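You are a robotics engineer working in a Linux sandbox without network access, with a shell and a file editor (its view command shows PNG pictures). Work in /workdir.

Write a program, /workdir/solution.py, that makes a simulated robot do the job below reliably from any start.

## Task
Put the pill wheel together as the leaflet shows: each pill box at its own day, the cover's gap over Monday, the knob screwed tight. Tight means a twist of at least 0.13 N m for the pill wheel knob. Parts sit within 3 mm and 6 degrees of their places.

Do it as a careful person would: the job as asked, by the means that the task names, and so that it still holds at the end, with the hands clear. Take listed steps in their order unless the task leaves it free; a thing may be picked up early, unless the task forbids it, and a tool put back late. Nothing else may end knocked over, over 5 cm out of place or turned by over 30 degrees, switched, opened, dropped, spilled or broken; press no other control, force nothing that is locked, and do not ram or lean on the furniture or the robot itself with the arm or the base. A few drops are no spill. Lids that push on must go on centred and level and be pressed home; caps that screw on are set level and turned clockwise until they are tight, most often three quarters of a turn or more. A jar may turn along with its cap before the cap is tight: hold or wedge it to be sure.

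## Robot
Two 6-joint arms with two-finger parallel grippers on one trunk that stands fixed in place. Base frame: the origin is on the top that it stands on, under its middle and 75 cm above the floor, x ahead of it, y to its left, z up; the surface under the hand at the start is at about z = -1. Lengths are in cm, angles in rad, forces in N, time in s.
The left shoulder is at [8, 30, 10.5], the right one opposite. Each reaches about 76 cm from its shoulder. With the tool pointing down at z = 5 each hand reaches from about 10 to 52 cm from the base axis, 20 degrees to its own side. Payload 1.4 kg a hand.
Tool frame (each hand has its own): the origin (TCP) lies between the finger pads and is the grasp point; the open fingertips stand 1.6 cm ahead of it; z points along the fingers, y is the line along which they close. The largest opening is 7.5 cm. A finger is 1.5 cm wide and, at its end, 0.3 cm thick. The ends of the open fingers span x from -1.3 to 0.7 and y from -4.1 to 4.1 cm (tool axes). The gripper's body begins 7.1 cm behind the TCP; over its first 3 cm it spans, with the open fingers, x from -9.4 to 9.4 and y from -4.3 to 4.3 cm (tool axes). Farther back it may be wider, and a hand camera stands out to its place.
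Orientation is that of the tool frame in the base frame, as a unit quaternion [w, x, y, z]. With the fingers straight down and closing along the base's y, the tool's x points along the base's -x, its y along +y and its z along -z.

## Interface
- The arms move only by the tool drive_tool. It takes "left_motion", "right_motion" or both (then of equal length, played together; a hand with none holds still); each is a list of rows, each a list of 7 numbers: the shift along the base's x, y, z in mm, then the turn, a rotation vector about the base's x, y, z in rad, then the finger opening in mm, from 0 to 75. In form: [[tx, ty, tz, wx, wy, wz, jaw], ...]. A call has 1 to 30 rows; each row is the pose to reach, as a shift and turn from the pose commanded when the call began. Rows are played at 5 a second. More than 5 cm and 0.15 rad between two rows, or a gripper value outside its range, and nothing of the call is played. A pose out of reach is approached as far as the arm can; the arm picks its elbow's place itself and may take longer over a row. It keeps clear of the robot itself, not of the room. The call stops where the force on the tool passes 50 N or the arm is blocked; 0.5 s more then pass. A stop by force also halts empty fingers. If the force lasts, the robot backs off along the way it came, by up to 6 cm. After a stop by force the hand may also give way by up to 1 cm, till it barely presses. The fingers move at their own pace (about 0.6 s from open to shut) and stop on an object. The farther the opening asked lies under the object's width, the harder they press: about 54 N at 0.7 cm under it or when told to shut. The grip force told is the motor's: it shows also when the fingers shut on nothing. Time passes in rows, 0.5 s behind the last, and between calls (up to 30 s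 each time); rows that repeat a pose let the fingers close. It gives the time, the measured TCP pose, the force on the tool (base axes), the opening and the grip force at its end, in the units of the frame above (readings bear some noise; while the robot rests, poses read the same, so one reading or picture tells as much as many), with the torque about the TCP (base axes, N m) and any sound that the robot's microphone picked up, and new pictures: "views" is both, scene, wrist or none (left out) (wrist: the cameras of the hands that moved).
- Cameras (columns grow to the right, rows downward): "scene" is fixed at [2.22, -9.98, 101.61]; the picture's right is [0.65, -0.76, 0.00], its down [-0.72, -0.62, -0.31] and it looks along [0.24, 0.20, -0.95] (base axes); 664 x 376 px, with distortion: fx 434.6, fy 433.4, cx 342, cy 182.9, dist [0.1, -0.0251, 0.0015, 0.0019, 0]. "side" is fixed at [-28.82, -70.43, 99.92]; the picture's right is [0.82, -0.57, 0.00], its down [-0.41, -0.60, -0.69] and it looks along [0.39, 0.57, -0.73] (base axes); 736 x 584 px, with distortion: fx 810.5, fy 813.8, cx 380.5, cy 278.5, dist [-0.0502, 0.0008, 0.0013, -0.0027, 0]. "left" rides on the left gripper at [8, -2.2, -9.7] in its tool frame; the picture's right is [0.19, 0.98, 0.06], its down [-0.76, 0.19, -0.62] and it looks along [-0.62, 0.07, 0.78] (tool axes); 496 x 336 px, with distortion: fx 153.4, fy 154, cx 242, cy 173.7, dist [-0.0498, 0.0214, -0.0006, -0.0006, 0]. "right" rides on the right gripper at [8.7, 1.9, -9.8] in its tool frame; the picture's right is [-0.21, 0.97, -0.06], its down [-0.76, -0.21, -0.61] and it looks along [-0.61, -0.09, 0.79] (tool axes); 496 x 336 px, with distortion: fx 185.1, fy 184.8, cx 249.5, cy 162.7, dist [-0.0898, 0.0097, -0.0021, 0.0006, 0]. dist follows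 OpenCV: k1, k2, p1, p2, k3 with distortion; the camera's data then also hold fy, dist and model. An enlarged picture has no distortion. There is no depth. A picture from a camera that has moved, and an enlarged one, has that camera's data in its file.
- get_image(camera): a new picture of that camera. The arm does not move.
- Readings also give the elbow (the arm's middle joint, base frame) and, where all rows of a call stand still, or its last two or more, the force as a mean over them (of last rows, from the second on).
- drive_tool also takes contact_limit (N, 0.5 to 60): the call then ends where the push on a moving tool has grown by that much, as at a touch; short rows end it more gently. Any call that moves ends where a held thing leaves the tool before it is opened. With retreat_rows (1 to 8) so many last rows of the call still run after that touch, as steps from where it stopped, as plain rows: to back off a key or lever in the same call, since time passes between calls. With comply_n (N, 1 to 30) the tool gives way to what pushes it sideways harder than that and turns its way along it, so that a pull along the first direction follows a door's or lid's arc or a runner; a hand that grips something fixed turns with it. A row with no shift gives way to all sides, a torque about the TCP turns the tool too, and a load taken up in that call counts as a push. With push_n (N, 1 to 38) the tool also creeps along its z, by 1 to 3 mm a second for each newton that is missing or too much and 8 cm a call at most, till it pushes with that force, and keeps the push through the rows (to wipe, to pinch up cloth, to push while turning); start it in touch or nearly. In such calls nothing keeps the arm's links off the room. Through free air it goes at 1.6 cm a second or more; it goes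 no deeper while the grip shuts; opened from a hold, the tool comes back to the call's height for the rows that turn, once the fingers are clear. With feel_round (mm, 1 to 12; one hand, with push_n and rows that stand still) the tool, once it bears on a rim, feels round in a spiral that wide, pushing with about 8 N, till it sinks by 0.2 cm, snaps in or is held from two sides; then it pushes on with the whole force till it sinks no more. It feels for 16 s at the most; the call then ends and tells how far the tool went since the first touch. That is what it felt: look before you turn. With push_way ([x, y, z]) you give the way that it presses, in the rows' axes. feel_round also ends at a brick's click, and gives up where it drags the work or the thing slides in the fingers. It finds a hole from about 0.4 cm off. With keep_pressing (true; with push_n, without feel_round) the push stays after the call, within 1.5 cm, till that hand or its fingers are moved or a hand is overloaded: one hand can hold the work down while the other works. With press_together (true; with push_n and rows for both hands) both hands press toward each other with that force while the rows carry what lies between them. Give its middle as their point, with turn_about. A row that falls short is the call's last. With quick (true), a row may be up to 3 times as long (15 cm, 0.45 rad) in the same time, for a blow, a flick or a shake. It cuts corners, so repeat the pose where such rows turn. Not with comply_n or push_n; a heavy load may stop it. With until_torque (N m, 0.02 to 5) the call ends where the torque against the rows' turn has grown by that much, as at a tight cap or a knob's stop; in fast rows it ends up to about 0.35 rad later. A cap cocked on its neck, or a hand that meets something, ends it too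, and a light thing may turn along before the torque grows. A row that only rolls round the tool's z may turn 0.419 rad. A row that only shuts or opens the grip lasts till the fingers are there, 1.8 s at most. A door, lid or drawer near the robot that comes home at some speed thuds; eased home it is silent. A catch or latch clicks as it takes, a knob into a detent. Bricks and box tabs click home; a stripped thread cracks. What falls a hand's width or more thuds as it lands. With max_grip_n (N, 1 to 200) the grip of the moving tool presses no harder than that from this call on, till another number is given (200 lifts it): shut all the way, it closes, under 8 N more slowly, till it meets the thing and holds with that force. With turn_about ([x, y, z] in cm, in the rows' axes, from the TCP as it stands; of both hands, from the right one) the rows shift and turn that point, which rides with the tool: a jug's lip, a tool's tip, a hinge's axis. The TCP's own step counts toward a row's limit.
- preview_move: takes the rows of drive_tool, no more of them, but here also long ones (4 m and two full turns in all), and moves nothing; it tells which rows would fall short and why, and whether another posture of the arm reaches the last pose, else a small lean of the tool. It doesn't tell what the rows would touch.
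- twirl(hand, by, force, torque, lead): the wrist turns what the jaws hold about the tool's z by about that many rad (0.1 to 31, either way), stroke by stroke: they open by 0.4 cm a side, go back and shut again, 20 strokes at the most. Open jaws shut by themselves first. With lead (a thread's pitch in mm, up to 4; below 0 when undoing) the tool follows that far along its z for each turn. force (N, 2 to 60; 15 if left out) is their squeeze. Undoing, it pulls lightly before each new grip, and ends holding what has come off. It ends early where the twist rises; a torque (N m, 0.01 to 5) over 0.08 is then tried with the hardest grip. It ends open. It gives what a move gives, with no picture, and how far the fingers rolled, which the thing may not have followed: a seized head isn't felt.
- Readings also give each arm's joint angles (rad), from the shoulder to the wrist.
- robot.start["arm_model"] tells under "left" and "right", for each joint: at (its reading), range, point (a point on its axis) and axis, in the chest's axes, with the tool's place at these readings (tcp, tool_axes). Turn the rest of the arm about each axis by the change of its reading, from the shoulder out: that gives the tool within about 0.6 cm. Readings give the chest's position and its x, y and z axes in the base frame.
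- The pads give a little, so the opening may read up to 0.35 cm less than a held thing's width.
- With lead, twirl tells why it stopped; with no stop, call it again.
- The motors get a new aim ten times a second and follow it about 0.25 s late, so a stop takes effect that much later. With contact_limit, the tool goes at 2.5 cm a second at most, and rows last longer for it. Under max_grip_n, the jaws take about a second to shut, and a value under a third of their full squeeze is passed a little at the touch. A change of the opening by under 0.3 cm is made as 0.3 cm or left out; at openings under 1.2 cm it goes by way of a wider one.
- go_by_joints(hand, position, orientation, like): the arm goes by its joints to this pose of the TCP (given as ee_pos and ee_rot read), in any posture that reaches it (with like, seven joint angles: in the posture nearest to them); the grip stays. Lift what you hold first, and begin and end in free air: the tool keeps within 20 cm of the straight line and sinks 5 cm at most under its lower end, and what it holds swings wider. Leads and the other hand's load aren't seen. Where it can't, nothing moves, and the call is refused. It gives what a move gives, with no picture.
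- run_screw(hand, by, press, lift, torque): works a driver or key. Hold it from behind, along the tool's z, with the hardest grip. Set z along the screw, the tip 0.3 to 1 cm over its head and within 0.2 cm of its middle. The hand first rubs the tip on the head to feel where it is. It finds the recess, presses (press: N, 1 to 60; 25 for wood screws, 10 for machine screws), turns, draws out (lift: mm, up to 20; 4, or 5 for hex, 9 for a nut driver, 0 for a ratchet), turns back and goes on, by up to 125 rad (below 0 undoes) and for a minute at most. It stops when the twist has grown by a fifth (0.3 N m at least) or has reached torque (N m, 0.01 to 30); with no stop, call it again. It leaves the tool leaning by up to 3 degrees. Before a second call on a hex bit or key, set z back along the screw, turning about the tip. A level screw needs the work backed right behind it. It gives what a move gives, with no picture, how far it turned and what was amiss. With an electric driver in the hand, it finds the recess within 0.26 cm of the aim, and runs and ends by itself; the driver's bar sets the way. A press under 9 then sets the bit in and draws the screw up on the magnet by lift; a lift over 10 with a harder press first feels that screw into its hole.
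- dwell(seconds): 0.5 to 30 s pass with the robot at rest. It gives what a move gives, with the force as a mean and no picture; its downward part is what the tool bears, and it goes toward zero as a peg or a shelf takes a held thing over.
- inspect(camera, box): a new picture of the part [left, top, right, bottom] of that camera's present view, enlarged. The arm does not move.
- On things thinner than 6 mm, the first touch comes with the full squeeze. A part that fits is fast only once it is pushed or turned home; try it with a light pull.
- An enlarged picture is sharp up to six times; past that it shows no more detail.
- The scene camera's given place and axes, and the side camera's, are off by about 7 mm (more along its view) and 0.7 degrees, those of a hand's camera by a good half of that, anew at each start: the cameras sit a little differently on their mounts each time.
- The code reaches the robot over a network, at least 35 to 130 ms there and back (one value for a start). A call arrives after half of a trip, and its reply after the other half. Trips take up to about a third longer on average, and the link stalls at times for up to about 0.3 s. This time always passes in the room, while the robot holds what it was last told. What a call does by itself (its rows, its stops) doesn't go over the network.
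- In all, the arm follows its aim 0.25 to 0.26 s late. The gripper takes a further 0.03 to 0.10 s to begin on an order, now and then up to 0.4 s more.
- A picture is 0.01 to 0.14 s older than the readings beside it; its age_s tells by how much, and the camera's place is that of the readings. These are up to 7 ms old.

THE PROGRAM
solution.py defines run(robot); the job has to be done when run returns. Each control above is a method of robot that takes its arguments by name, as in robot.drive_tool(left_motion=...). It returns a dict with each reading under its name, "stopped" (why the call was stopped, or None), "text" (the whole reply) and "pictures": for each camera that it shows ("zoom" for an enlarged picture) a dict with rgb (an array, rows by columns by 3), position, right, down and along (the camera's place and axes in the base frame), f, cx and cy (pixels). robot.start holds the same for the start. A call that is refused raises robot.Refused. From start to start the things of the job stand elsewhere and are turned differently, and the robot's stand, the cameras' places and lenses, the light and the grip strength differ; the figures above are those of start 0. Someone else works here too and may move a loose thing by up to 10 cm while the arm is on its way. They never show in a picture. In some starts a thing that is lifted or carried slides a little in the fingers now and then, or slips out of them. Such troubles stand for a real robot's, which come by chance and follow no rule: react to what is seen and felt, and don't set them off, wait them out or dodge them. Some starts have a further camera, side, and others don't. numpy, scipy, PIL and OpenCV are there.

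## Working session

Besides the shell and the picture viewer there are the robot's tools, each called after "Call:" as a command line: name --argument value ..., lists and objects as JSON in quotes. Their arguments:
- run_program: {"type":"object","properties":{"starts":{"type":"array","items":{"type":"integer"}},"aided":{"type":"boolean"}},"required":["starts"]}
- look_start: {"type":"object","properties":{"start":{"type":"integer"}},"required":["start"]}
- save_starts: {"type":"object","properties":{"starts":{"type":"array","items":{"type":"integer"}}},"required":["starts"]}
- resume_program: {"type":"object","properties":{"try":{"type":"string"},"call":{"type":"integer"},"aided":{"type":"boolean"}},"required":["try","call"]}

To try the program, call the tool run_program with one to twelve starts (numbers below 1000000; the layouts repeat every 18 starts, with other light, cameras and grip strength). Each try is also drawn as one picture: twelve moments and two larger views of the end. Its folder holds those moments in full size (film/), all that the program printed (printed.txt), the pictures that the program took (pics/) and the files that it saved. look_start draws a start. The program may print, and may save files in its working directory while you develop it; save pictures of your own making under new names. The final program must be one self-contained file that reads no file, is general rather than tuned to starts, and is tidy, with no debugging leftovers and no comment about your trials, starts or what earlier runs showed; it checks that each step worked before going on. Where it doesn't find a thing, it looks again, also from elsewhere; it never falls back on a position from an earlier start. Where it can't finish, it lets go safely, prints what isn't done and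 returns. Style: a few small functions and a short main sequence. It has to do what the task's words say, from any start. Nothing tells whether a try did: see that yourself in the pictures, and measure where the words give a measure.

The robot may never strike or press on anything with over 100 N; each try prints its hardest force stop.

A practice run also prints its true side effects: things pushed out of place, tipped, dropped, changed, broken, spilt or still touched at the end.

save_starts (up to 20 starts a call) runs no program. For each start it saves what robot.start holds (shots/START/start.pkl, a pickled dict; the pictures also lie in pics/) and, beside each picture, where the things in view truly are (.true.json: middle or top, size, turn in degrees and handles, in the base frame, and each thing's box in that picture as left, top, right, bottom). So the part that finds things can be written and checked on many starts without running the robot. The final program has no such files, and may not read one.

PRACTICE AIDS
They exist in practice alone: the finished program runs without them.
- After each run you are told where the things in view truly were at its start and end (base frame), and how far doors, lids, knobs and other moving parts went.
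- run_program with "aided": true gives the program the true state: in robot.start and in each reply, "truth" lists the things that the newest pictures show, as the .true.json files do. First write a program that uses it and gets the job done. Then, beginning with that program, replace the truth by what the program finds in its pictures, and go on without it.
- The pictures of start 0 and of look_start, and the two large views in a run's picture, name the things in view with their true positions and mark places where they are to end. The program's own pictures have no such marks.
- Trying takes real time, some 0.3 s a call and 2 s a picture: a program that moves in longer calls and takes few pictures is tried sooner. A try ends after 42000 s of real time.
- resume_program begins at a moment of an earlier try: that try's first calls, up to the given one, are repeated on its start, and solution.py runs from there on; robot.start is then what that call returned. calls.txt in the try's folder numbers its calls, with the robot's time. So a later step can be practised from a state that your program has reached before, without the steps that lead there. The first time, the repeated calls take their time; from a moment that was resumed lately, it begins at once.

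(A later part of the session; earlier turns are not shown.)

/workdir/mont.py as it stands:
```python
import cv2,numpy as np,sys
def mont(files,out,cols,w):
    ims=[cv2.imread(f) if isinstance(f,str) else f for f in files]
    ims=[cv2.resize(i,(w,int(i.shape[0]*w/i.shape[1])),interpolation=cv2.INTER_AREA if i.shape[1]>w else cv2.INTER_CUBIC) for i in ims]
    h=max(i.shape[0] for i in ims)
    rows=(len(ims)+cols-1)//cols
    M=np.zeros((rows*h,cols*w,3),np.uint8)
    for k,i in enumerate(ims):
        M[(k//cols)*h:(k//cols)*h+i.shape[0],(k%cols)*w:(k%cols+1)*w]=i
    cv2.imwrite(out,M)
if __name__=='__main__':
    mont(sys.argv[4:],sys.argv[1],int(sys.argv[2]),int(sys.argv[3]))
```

View /workdir/v/a.jpg

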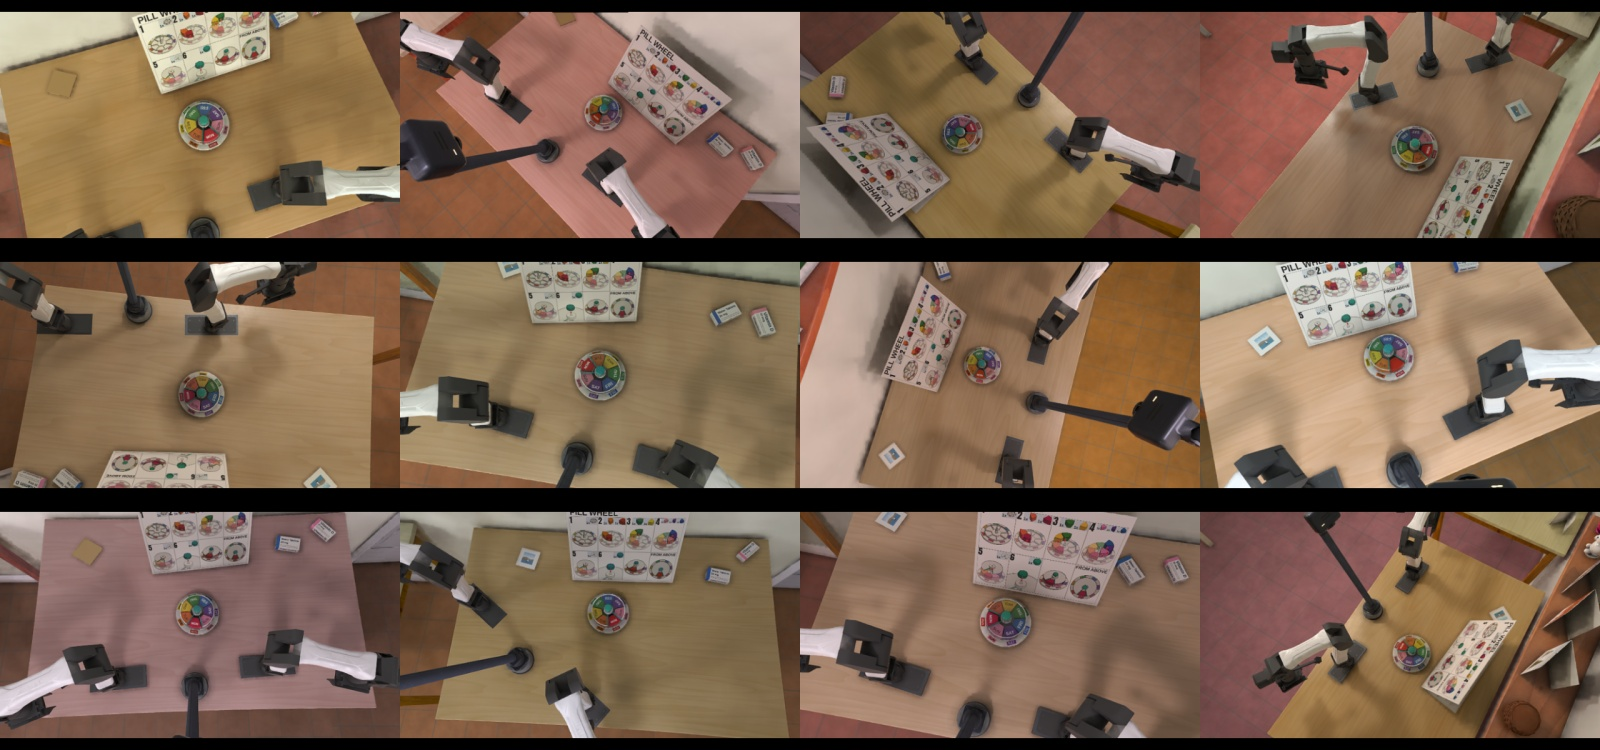

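Call:
run_program --starts '[392,393,394,395,396,397]'

```text
start 392: the program ran to its end; ended at 1155 s after 727 calls; force stops 0; side effects: none; picture: runs/054_start392/film.png
truly, at the start (base frame, cm): pill wheel base middle [38.3, -10.5, 3.3], turned 4.0 degrees; monday pill box middle [44.1, -39.7, 0.8], turned -77.0 degrees; tuesday pill box middle [44.5, 19.3, 0.8], turned -78.0 degrees; wednesday pill box middle [24.2, -14.6, 0.8], turned -104.0 degrees; thursday pill box middle [19.7, -4.7, 0.8], turned -179.0 degrees; friday pill box middle [43.2, -26.9, 0.8], turned 129.0 degrees; saturday pill box middle [30.8, 18.6, 0.8], turned -166.0 degrees; sunday pill box middle [42.7, 6.0, 0.8], turned -26.0 degrees; pill wheel cover middle [28.0, -43.8, -0.1], turned 41.0 degrees; pill wheel knob middle [23.2, 31.8, 0.2], turned 87.0 degrees; pill wheel leaflet middle [64.2, -8.6, 12.6], turned -93.0 degrees; coaster middle [70.0, 40.7, -0.7], turned -43.0 degrees; medicine box middle [62.2, -52.8, 0.2], turned -129.0 degrees
truly, at the end (base frame, cm): pill wheel base middle [38.2, -10.3, 3.3], turned 4.0 degrees; monday pill box middle [38.5, -15.4, 2.7], turned -86.0 degrees; tuesday pill box middle [34.4, -13.8, 2.7], turned -138.0 degrees; wednesday pill box middle [33.1, -9.5, 2.7], turned 171.0 degrees; thursday pill box middle [35.6, -5.9, 2.7], turned 120.0 degrees; friday pill box middle [40.1, -5.5, 2.7], turned 67.0 degrees; saturday pill box middle [43.1, -8.8, 2.7], turned 17.0 degrees; sunday pill box middle [42.4, -13.2, 2.7], turned -34.0 degrees; pill wheel cover middle [38.2, -9.9, 5.4], turned -86.0 degrees; pill wheel knob middle [38.2, -10.3, 7.4], turned 119.0 degrees
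The pill wheel is put together.

start 393: the program ran to its end; ended at 1249 s after 807 calls; force stops 0; side effects: none; picture: runs/054_start393/film.png
truly, at the start (base frame, cm): pill wheel base middle [32.5, -19.7, 3.2], turned -140.0 degrees; monday pill box middle [10.0, -8.3, 0.8], turned -55.0 degrees; tuesday pill box middle [69.6, -32.0, 0.8], turned -40.0 degrees; wednesday pill box middle [16.4, 4.9, 0.8], turned -176.0 degrees; thursday pill box middle [26.3, 9.1, 0.8], turned -146.0 degrees; friday pill box middle [38.6, 3.2, 0.8], turned 5.0 degrees; saturday pill box middle [27.3, -0.8, 0.8], turned 40.0 degrees; sunday pill box middle [52.5, -18.4, 0.8], turned 66.0 degrees; pill wheel cover middle [52.7, -53.8, 0.0], turned 81.0 degrees; pill wheel knob middle [46.8, -34.0, 0.2], turned 119.0 degrees; coaster middle [25.4, 43.3, -0.6], turned 21.0 degrees; pill wheel leaflet middle [64.2, 2.5, 13.3], turned -46.0 degrees
truly, at the end (base frame, cm): pill wheel base middle [32.3, -19.2, 3.2], turned -140.0 degrees; monday pill box middle [29.1, -15.4, 2.6], turned 129.0 degrees; tuesday pill box middle [33.3, -14.3, 2.6], turned 79.0 degrees; wednesday pill box middle [36.7, -17.0, 2.6], turned 27.0 degrees; thursday pill box middle [36.8, -21.2, 2.6], turned -25.0 degrees; friday pill box middle [33.5, -24.0, 2.6], turned -76.0 degrees; saturday pill box middle [29.4, -23.1, 2.6], turned -127.0 degrees; sunday pill box middle [27.4, -19.4, 2.6], turned -179.0 degrees; pill wheel cover middle [32.5, -19.4, 5.2], turned 130.0 degrees; pill wheel knob middle [32.3, -19.2, 7.2], turned 89.0 degrees; coaster middle [25.4, 43.3, -0.6], turned 21.0 degrees
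The pill wheel is put together.

start 394: the program ran to its end; ended at 2011 s after 1033 calls; force stops 0; side effects: none; picture: runs/054_start394/film.png
truly, at the start (base frame, cm): pill wheel base middle [37.9, -10.8, 3.3], turned -17.0 degrees; monday pill box middle [43.7, 10.0, 0.8], turned 175.0 degrees; tuesday pill box middle [24.1, 13.8, 0.8], turned -170.0 degrees; wednesday pill box middle [32.8, 17.2, 0.8], turned 69.0 degrees; thursday pill box middle [22.5, -18.7, 0.8], turned -148.0 degrees; friday pill box middle [22.4, 32.0, 0.8], turned 17.0 degrees; saturday pill box middle [17.8, 13.7, 0.8], turned 17.0 degrees; sunday pill box middle [42.8, -35.1, 0.8], turned -88.0 degrees; pill wheel cover middle [22.0, -42.8, -0.1], turned 14.0 degrees; pill wheel knob middle [34.4, -23.9, 0.2], turned -35.0 degrees; medicine box middle [60.9, -44.3, 0.2], turned -35.0 degrees; pill wheel leaflet middle [63.1, -9.6, 12.3], turned -92.0 degrees; coaster middle [65.0, 42.1, -0.7], turned -35.0 degrees; medicine box middle [62.4, -62.3, 0.2], turned -110.0 degrees
truly, at the end (base frame, cm): pill wheel base middle [37.9, -10.6, 3.3], turned -17.0 degrees; monday pill box middle [36.4, -15.6, 2.7], turned -107.0 degrees; tuesday pill box middle [33.1, -12.6, 2.7], turned -159.0 degrees; wednesday pill box middle [33.5, -8.1, 2.7], turned 150.0 degrees; thursday pill box middle [37.1, -5.5, 2.7], turned 98.0 degrees; friday pill box middle [41.4, -6.9, 2.7], turned 47.0 degrees; saturday pill box middle [43.1, -11.1, 2.7], turned -5.0 degrees; sunday pill box middle [40.8, -15.0, 2.7], turned -56.0 degrees; pill wheel cover middle [38.1, -10.3, 5.4], turned -107.0 degrees; pill wheel knob middle [37.9, -10.6, 7.5], turned 136.0 degrees
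Looking again: the Friday box is nowhere in sight.
Looking again: the Friday box does not go into its seat.
The pill wheel is put together.

start 395: the program ran to its end; ended at 1079 s after 689 calls; force stops 0; side effects: none; picture: runs/054_start395/film.png
truly, at the start (base frame, cm): pill wheel base middle [35.4, -19.0, 3.5], turned -110.0 degrees; monday pill box middle [36.6, -43.5, 1.1], turned -98.0 degrees; tuesday pill box middle [36.1, 2.8, 1.1], turned -160.0 degrees; wednesday pill box middle [39.5, 15.1, 1.1], turned 57.0 degrees; thursday pill box middle [19.3, -36.6, 1.1], turned 10.0 degrees; friday pill box middle [32.5, -33.3, 1.1], turned 119.0 degrees; saturday pill box middle [24.3, 14.9, 1.1], turned 50.0 degrees; sunday pill box middle [23.0, 25.0, 1.1], turned -55.0 degrees; pill wheel cover middle [18.4, -52.0, 0.3], turned 64.0 degrees; pill wheel knob middle [19.4, -0.7, 0.5], turned -179.0 degrees; pill wheel leaflet middle [59.4, -23.6, 13.3], turned -97.0 degrees; coaster middle [64.4, 25.0, -0.4], turned -76.0 degrees; medicine box middle [54.8, -58.0, 0.7], turned -74.0 degrees
truly, at the end (base frame, cm): pill wheel base middle [35.3, -18.8, 3.5], turned -110.0 degrees; monday pill box middle [30.6, -17.1, 2.9], turned 160.0 degrees; tuesday pill box middle [33.7, -14.0, 2.9], turned 108.0 degrees; wednesday pill box middle [38.0, -14.6, 2.9], turned 57.0 degrees; thursday pill box middle [40.3, -18.3, 2.9], turned 5.0 degrees; friday pill box middle [38.8, -22.5, 2.9], turned -47.0 degrees; saturday pill box middle [34.6, -23.9, 2.9], turned -98.0 degrees; sunday pill box middle [31.1, -21.4, 2.9], turned -149.0 degrees; pill wheel cover middle [35.7, -18.9, 5.6], turned 160.0 degrees; pill wheel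 knob middle [35.3, -18.8, 7.6], turned 156.0 degrees
The pill wheel is put together.

start 396: the program ran to its end; ended at 1284 s after 767 calls; force stops 0; side effects: none; picture: runs/054_start396/film.png
truly, at the start (base frame, cm): pill wheel base middle [32.7, 3.6, 3.3], turned -101.0 degrees; monday pill box middle [40.6, -26.4, 0.8], turned -79.0 degrees; tuesday pill box middle [27.9, 34.9, 0.8], turned 93.0 degrees; wednesday pill box middle [37.7, 24.2, 0.8], turned 167.0 degrees; thursday pill box middle [22.4, 27.0, 0.8], turned 61.0 degrees; friday pill box middle [20.3, 37.4, 0.8], turned -176.0 degrees; saturday pill box middle [29.1, -11.7, 0.8], turned 0.0 degrees; sunday pill box middle [38.6, -12.8, 0.8], turned -42.0 degrees; pill wheel cover middle [24.2, -27.3, -0.1], turned -92.0 degrees; pill wheel knob middle [39.1, 30.3, 0.2], turned -140.0 degrees; medicine box middle [66.5, -31.3, 0.3], turned -44.0 degrees; pill wheel leaflet middle [59.9, 5.7, 13.0], turned -100.0 degrees; coaster middle [66.0, 55.0, -0.7], turned -84.0 degrees; medicine box middle [71.1, -49.6, 0.2], turned -59.0 degrees
truly, at the end (base frame, cm): pill wheel base middle [32.8, 3.7, 3.3], turned -101.0 degrees; monday pill box middle [27.7, 4.8, 2.7], turned 169.0 degrees; tuesday pill box middle [30.3, 8.3, 2.7], turned 117.0 degrees; wednesday pill box middle [34.8, 8.4, 2.7], turned 66.0 degrees; thursday pill box middle [37.8, 5.1, 2.7], turned 15.0 degrees; friday pill box middle [36.9, 0.7, 2.7], turned -37.0 degrees; saturday pill box middle [32.9, -1.4, 2.7], turned -88.0 degrees; sunday pill box middle [28.8, 0.4, 2.7], turned -140.0 degrees; pill wheel cover middle [33.1, 3.7, 5.4], turned 169.0 degrees; pill wheel knob middle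 [32.8, 3.7, 7.5], turned 90.0 degrees
The pill wheel is put together.

start 397: the program ran to its end; ended at 1396 s after 851 calls; force stops 0; side effects: none; picture: runs/054_start397/film.png
truly, at the start (base frame, cm): pill wheel base middle [41.2, 19.2, 2.9], turned -66.0 degrees; monday pill box middle [43.4, 38.0, 0.6], turned 2.0 degrees; tuesday pill box middle [37.7, 3.9, 0.6], turned 167.0 degrees; wednesday pill box middle [20.5, 3.1, 0.6], turned -153.0 degrees; thursday pill box middle [49.4, 34.2, 0.6], turned -98.0 degrees; friday pill box middle [20.3, 39.0, 0.6], turned -125.0 degrees; saturday pill box middle [38.7, -13.7, 0.6], turned -79.0 degrees; sunday pill box middle [35.6, 37.8, 0.6], turned 89.0 degrees; pill wheel cover middle [24.5, -18.2, -0.2], turned 42.0 degrees; pill wheel knob middle [32.1, 43.3, 0.1], turned -21.0 degrees; medicine box middle [62.5, -21.7, 0.2], turned -78.0 degrees; pill wheel leaflet middle [65.8, 15.5, 13.0], turned -94.0 degrees; medicine box middle [68.6, -44.3, 0.2], turned -140.0 degrees; coaster middle [62.9, 62.9, -0.7], turned -62.0 degrees
truly, at the end (base frame, cm): pill wheel base middle [41.6, 19.8, 2.9], turned -65.0 degrees; monday pill box middle [37.4, 17.8, 2.3], turned -155.0 degrees; tuesday pill box middle [37.5, 21.9, 2.3], turned 154.0 degrees; wednesday pill box middle [40.6, 24.3, 2.3], turned 102.0 degrees; thursday pill box middle [44.7, 23.4, 2.3], turned 50.0 degrees; friday pill box middle [46.3, 19.7, 2.3], turned -1.0 degrees; saturday pill box middle [44.5, 16.1, 2.3], turned -52.0 degrees; sunday pill box middle [40.5, 15.3, 2.3], turned -104.0 degrees; pill wheel cover middle [42.0, 19.9, 4.8], turned -154.0 degrees; pill wheel knob middle [41.6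, 19.8, 6.7], turned -65.0 degrees
Looking again: the left arm was stopped: stopped in row 8 (left hand): the held thing left the tool; the commanded pose is now the measured one.
The pill wheel is put together.
```

```bash
cd /workdir && md5sum solution.py runs/053_start380/solution.py runs/054_start397/solution.py; python3 mont.py v/a.jpg 3 500 $(for d in runs/054_start*; do ls $d/film/11_*; done); grep -n "^import\|^from" solution.py
```

```text
bd02e24f71103873dfb0b0e9baef02ba  solution.py
bd02e24f71103873dfb0b0e9baef02ba  runs/053_start380/solution.py
bd02e24f71103873dfb0b0e9baef02ba  runs/054_start397/solution.py
7:from contextlib import suppress
8:from dataclasses import dataclass, field, replace
9:from functools import partial
10:from itertools import product
12:import cv2
13:import numpy as np
14:from numpy.linalg import inv, norm
15:from scipy.ndimage import gaussian_filter1d
16:from scipy.optimize import least_squares
17:from scipy.spatial import ConvexHull
18:from scipy.spatial.transform import Rotation
```

View /workdir/v/a.jpg

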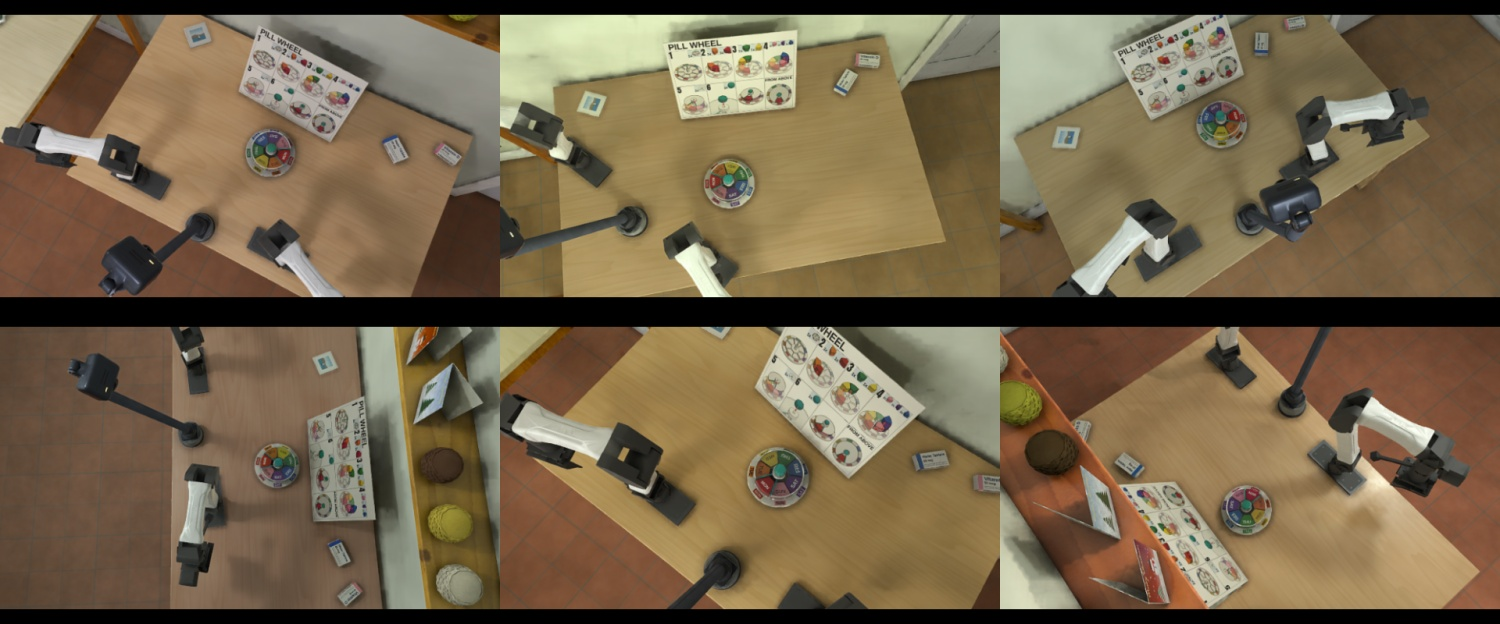

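View /workdir/runs/054_start394/film.png

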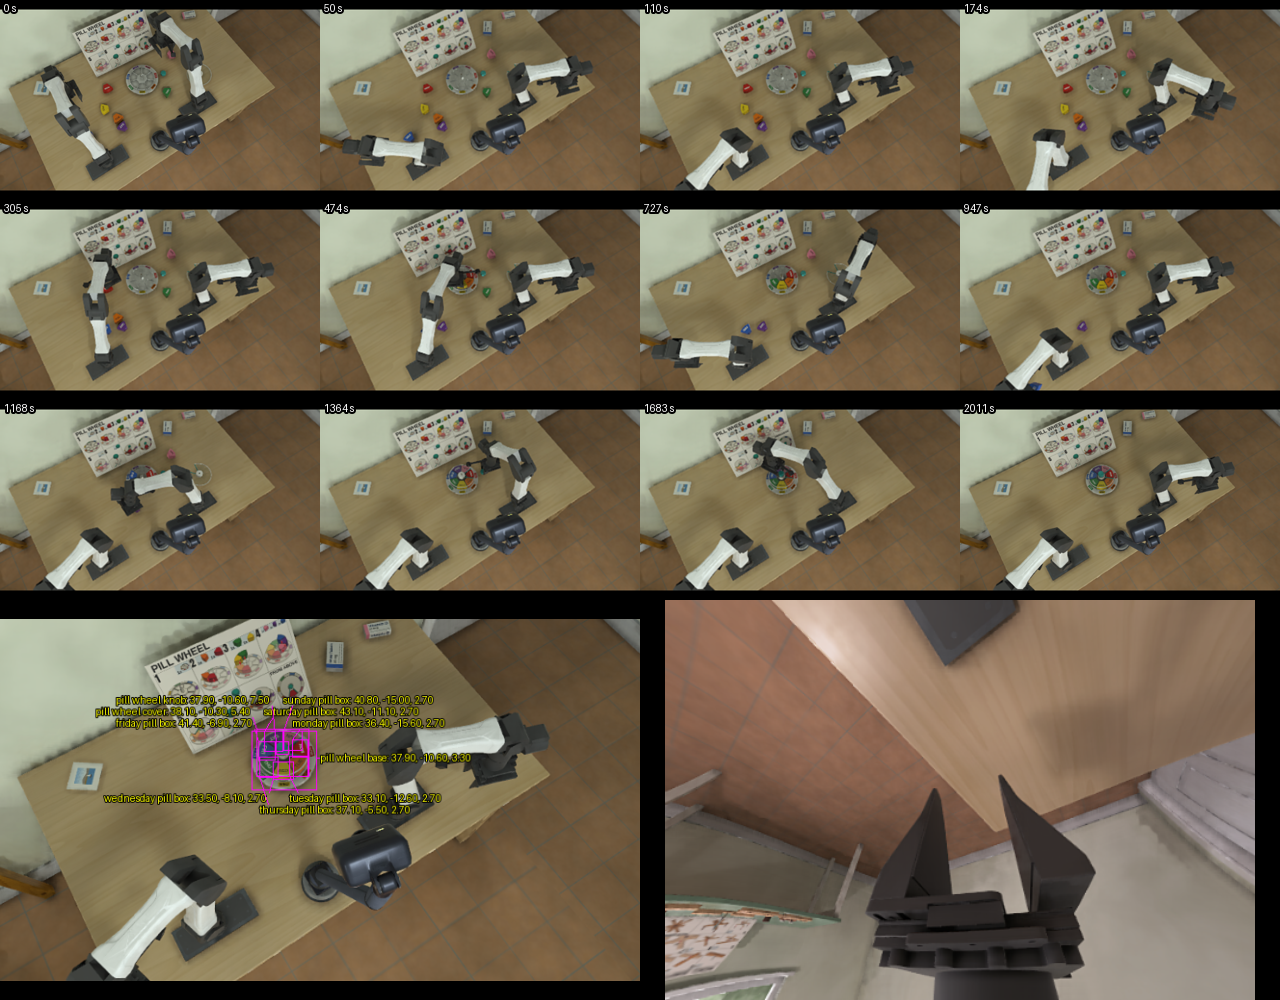

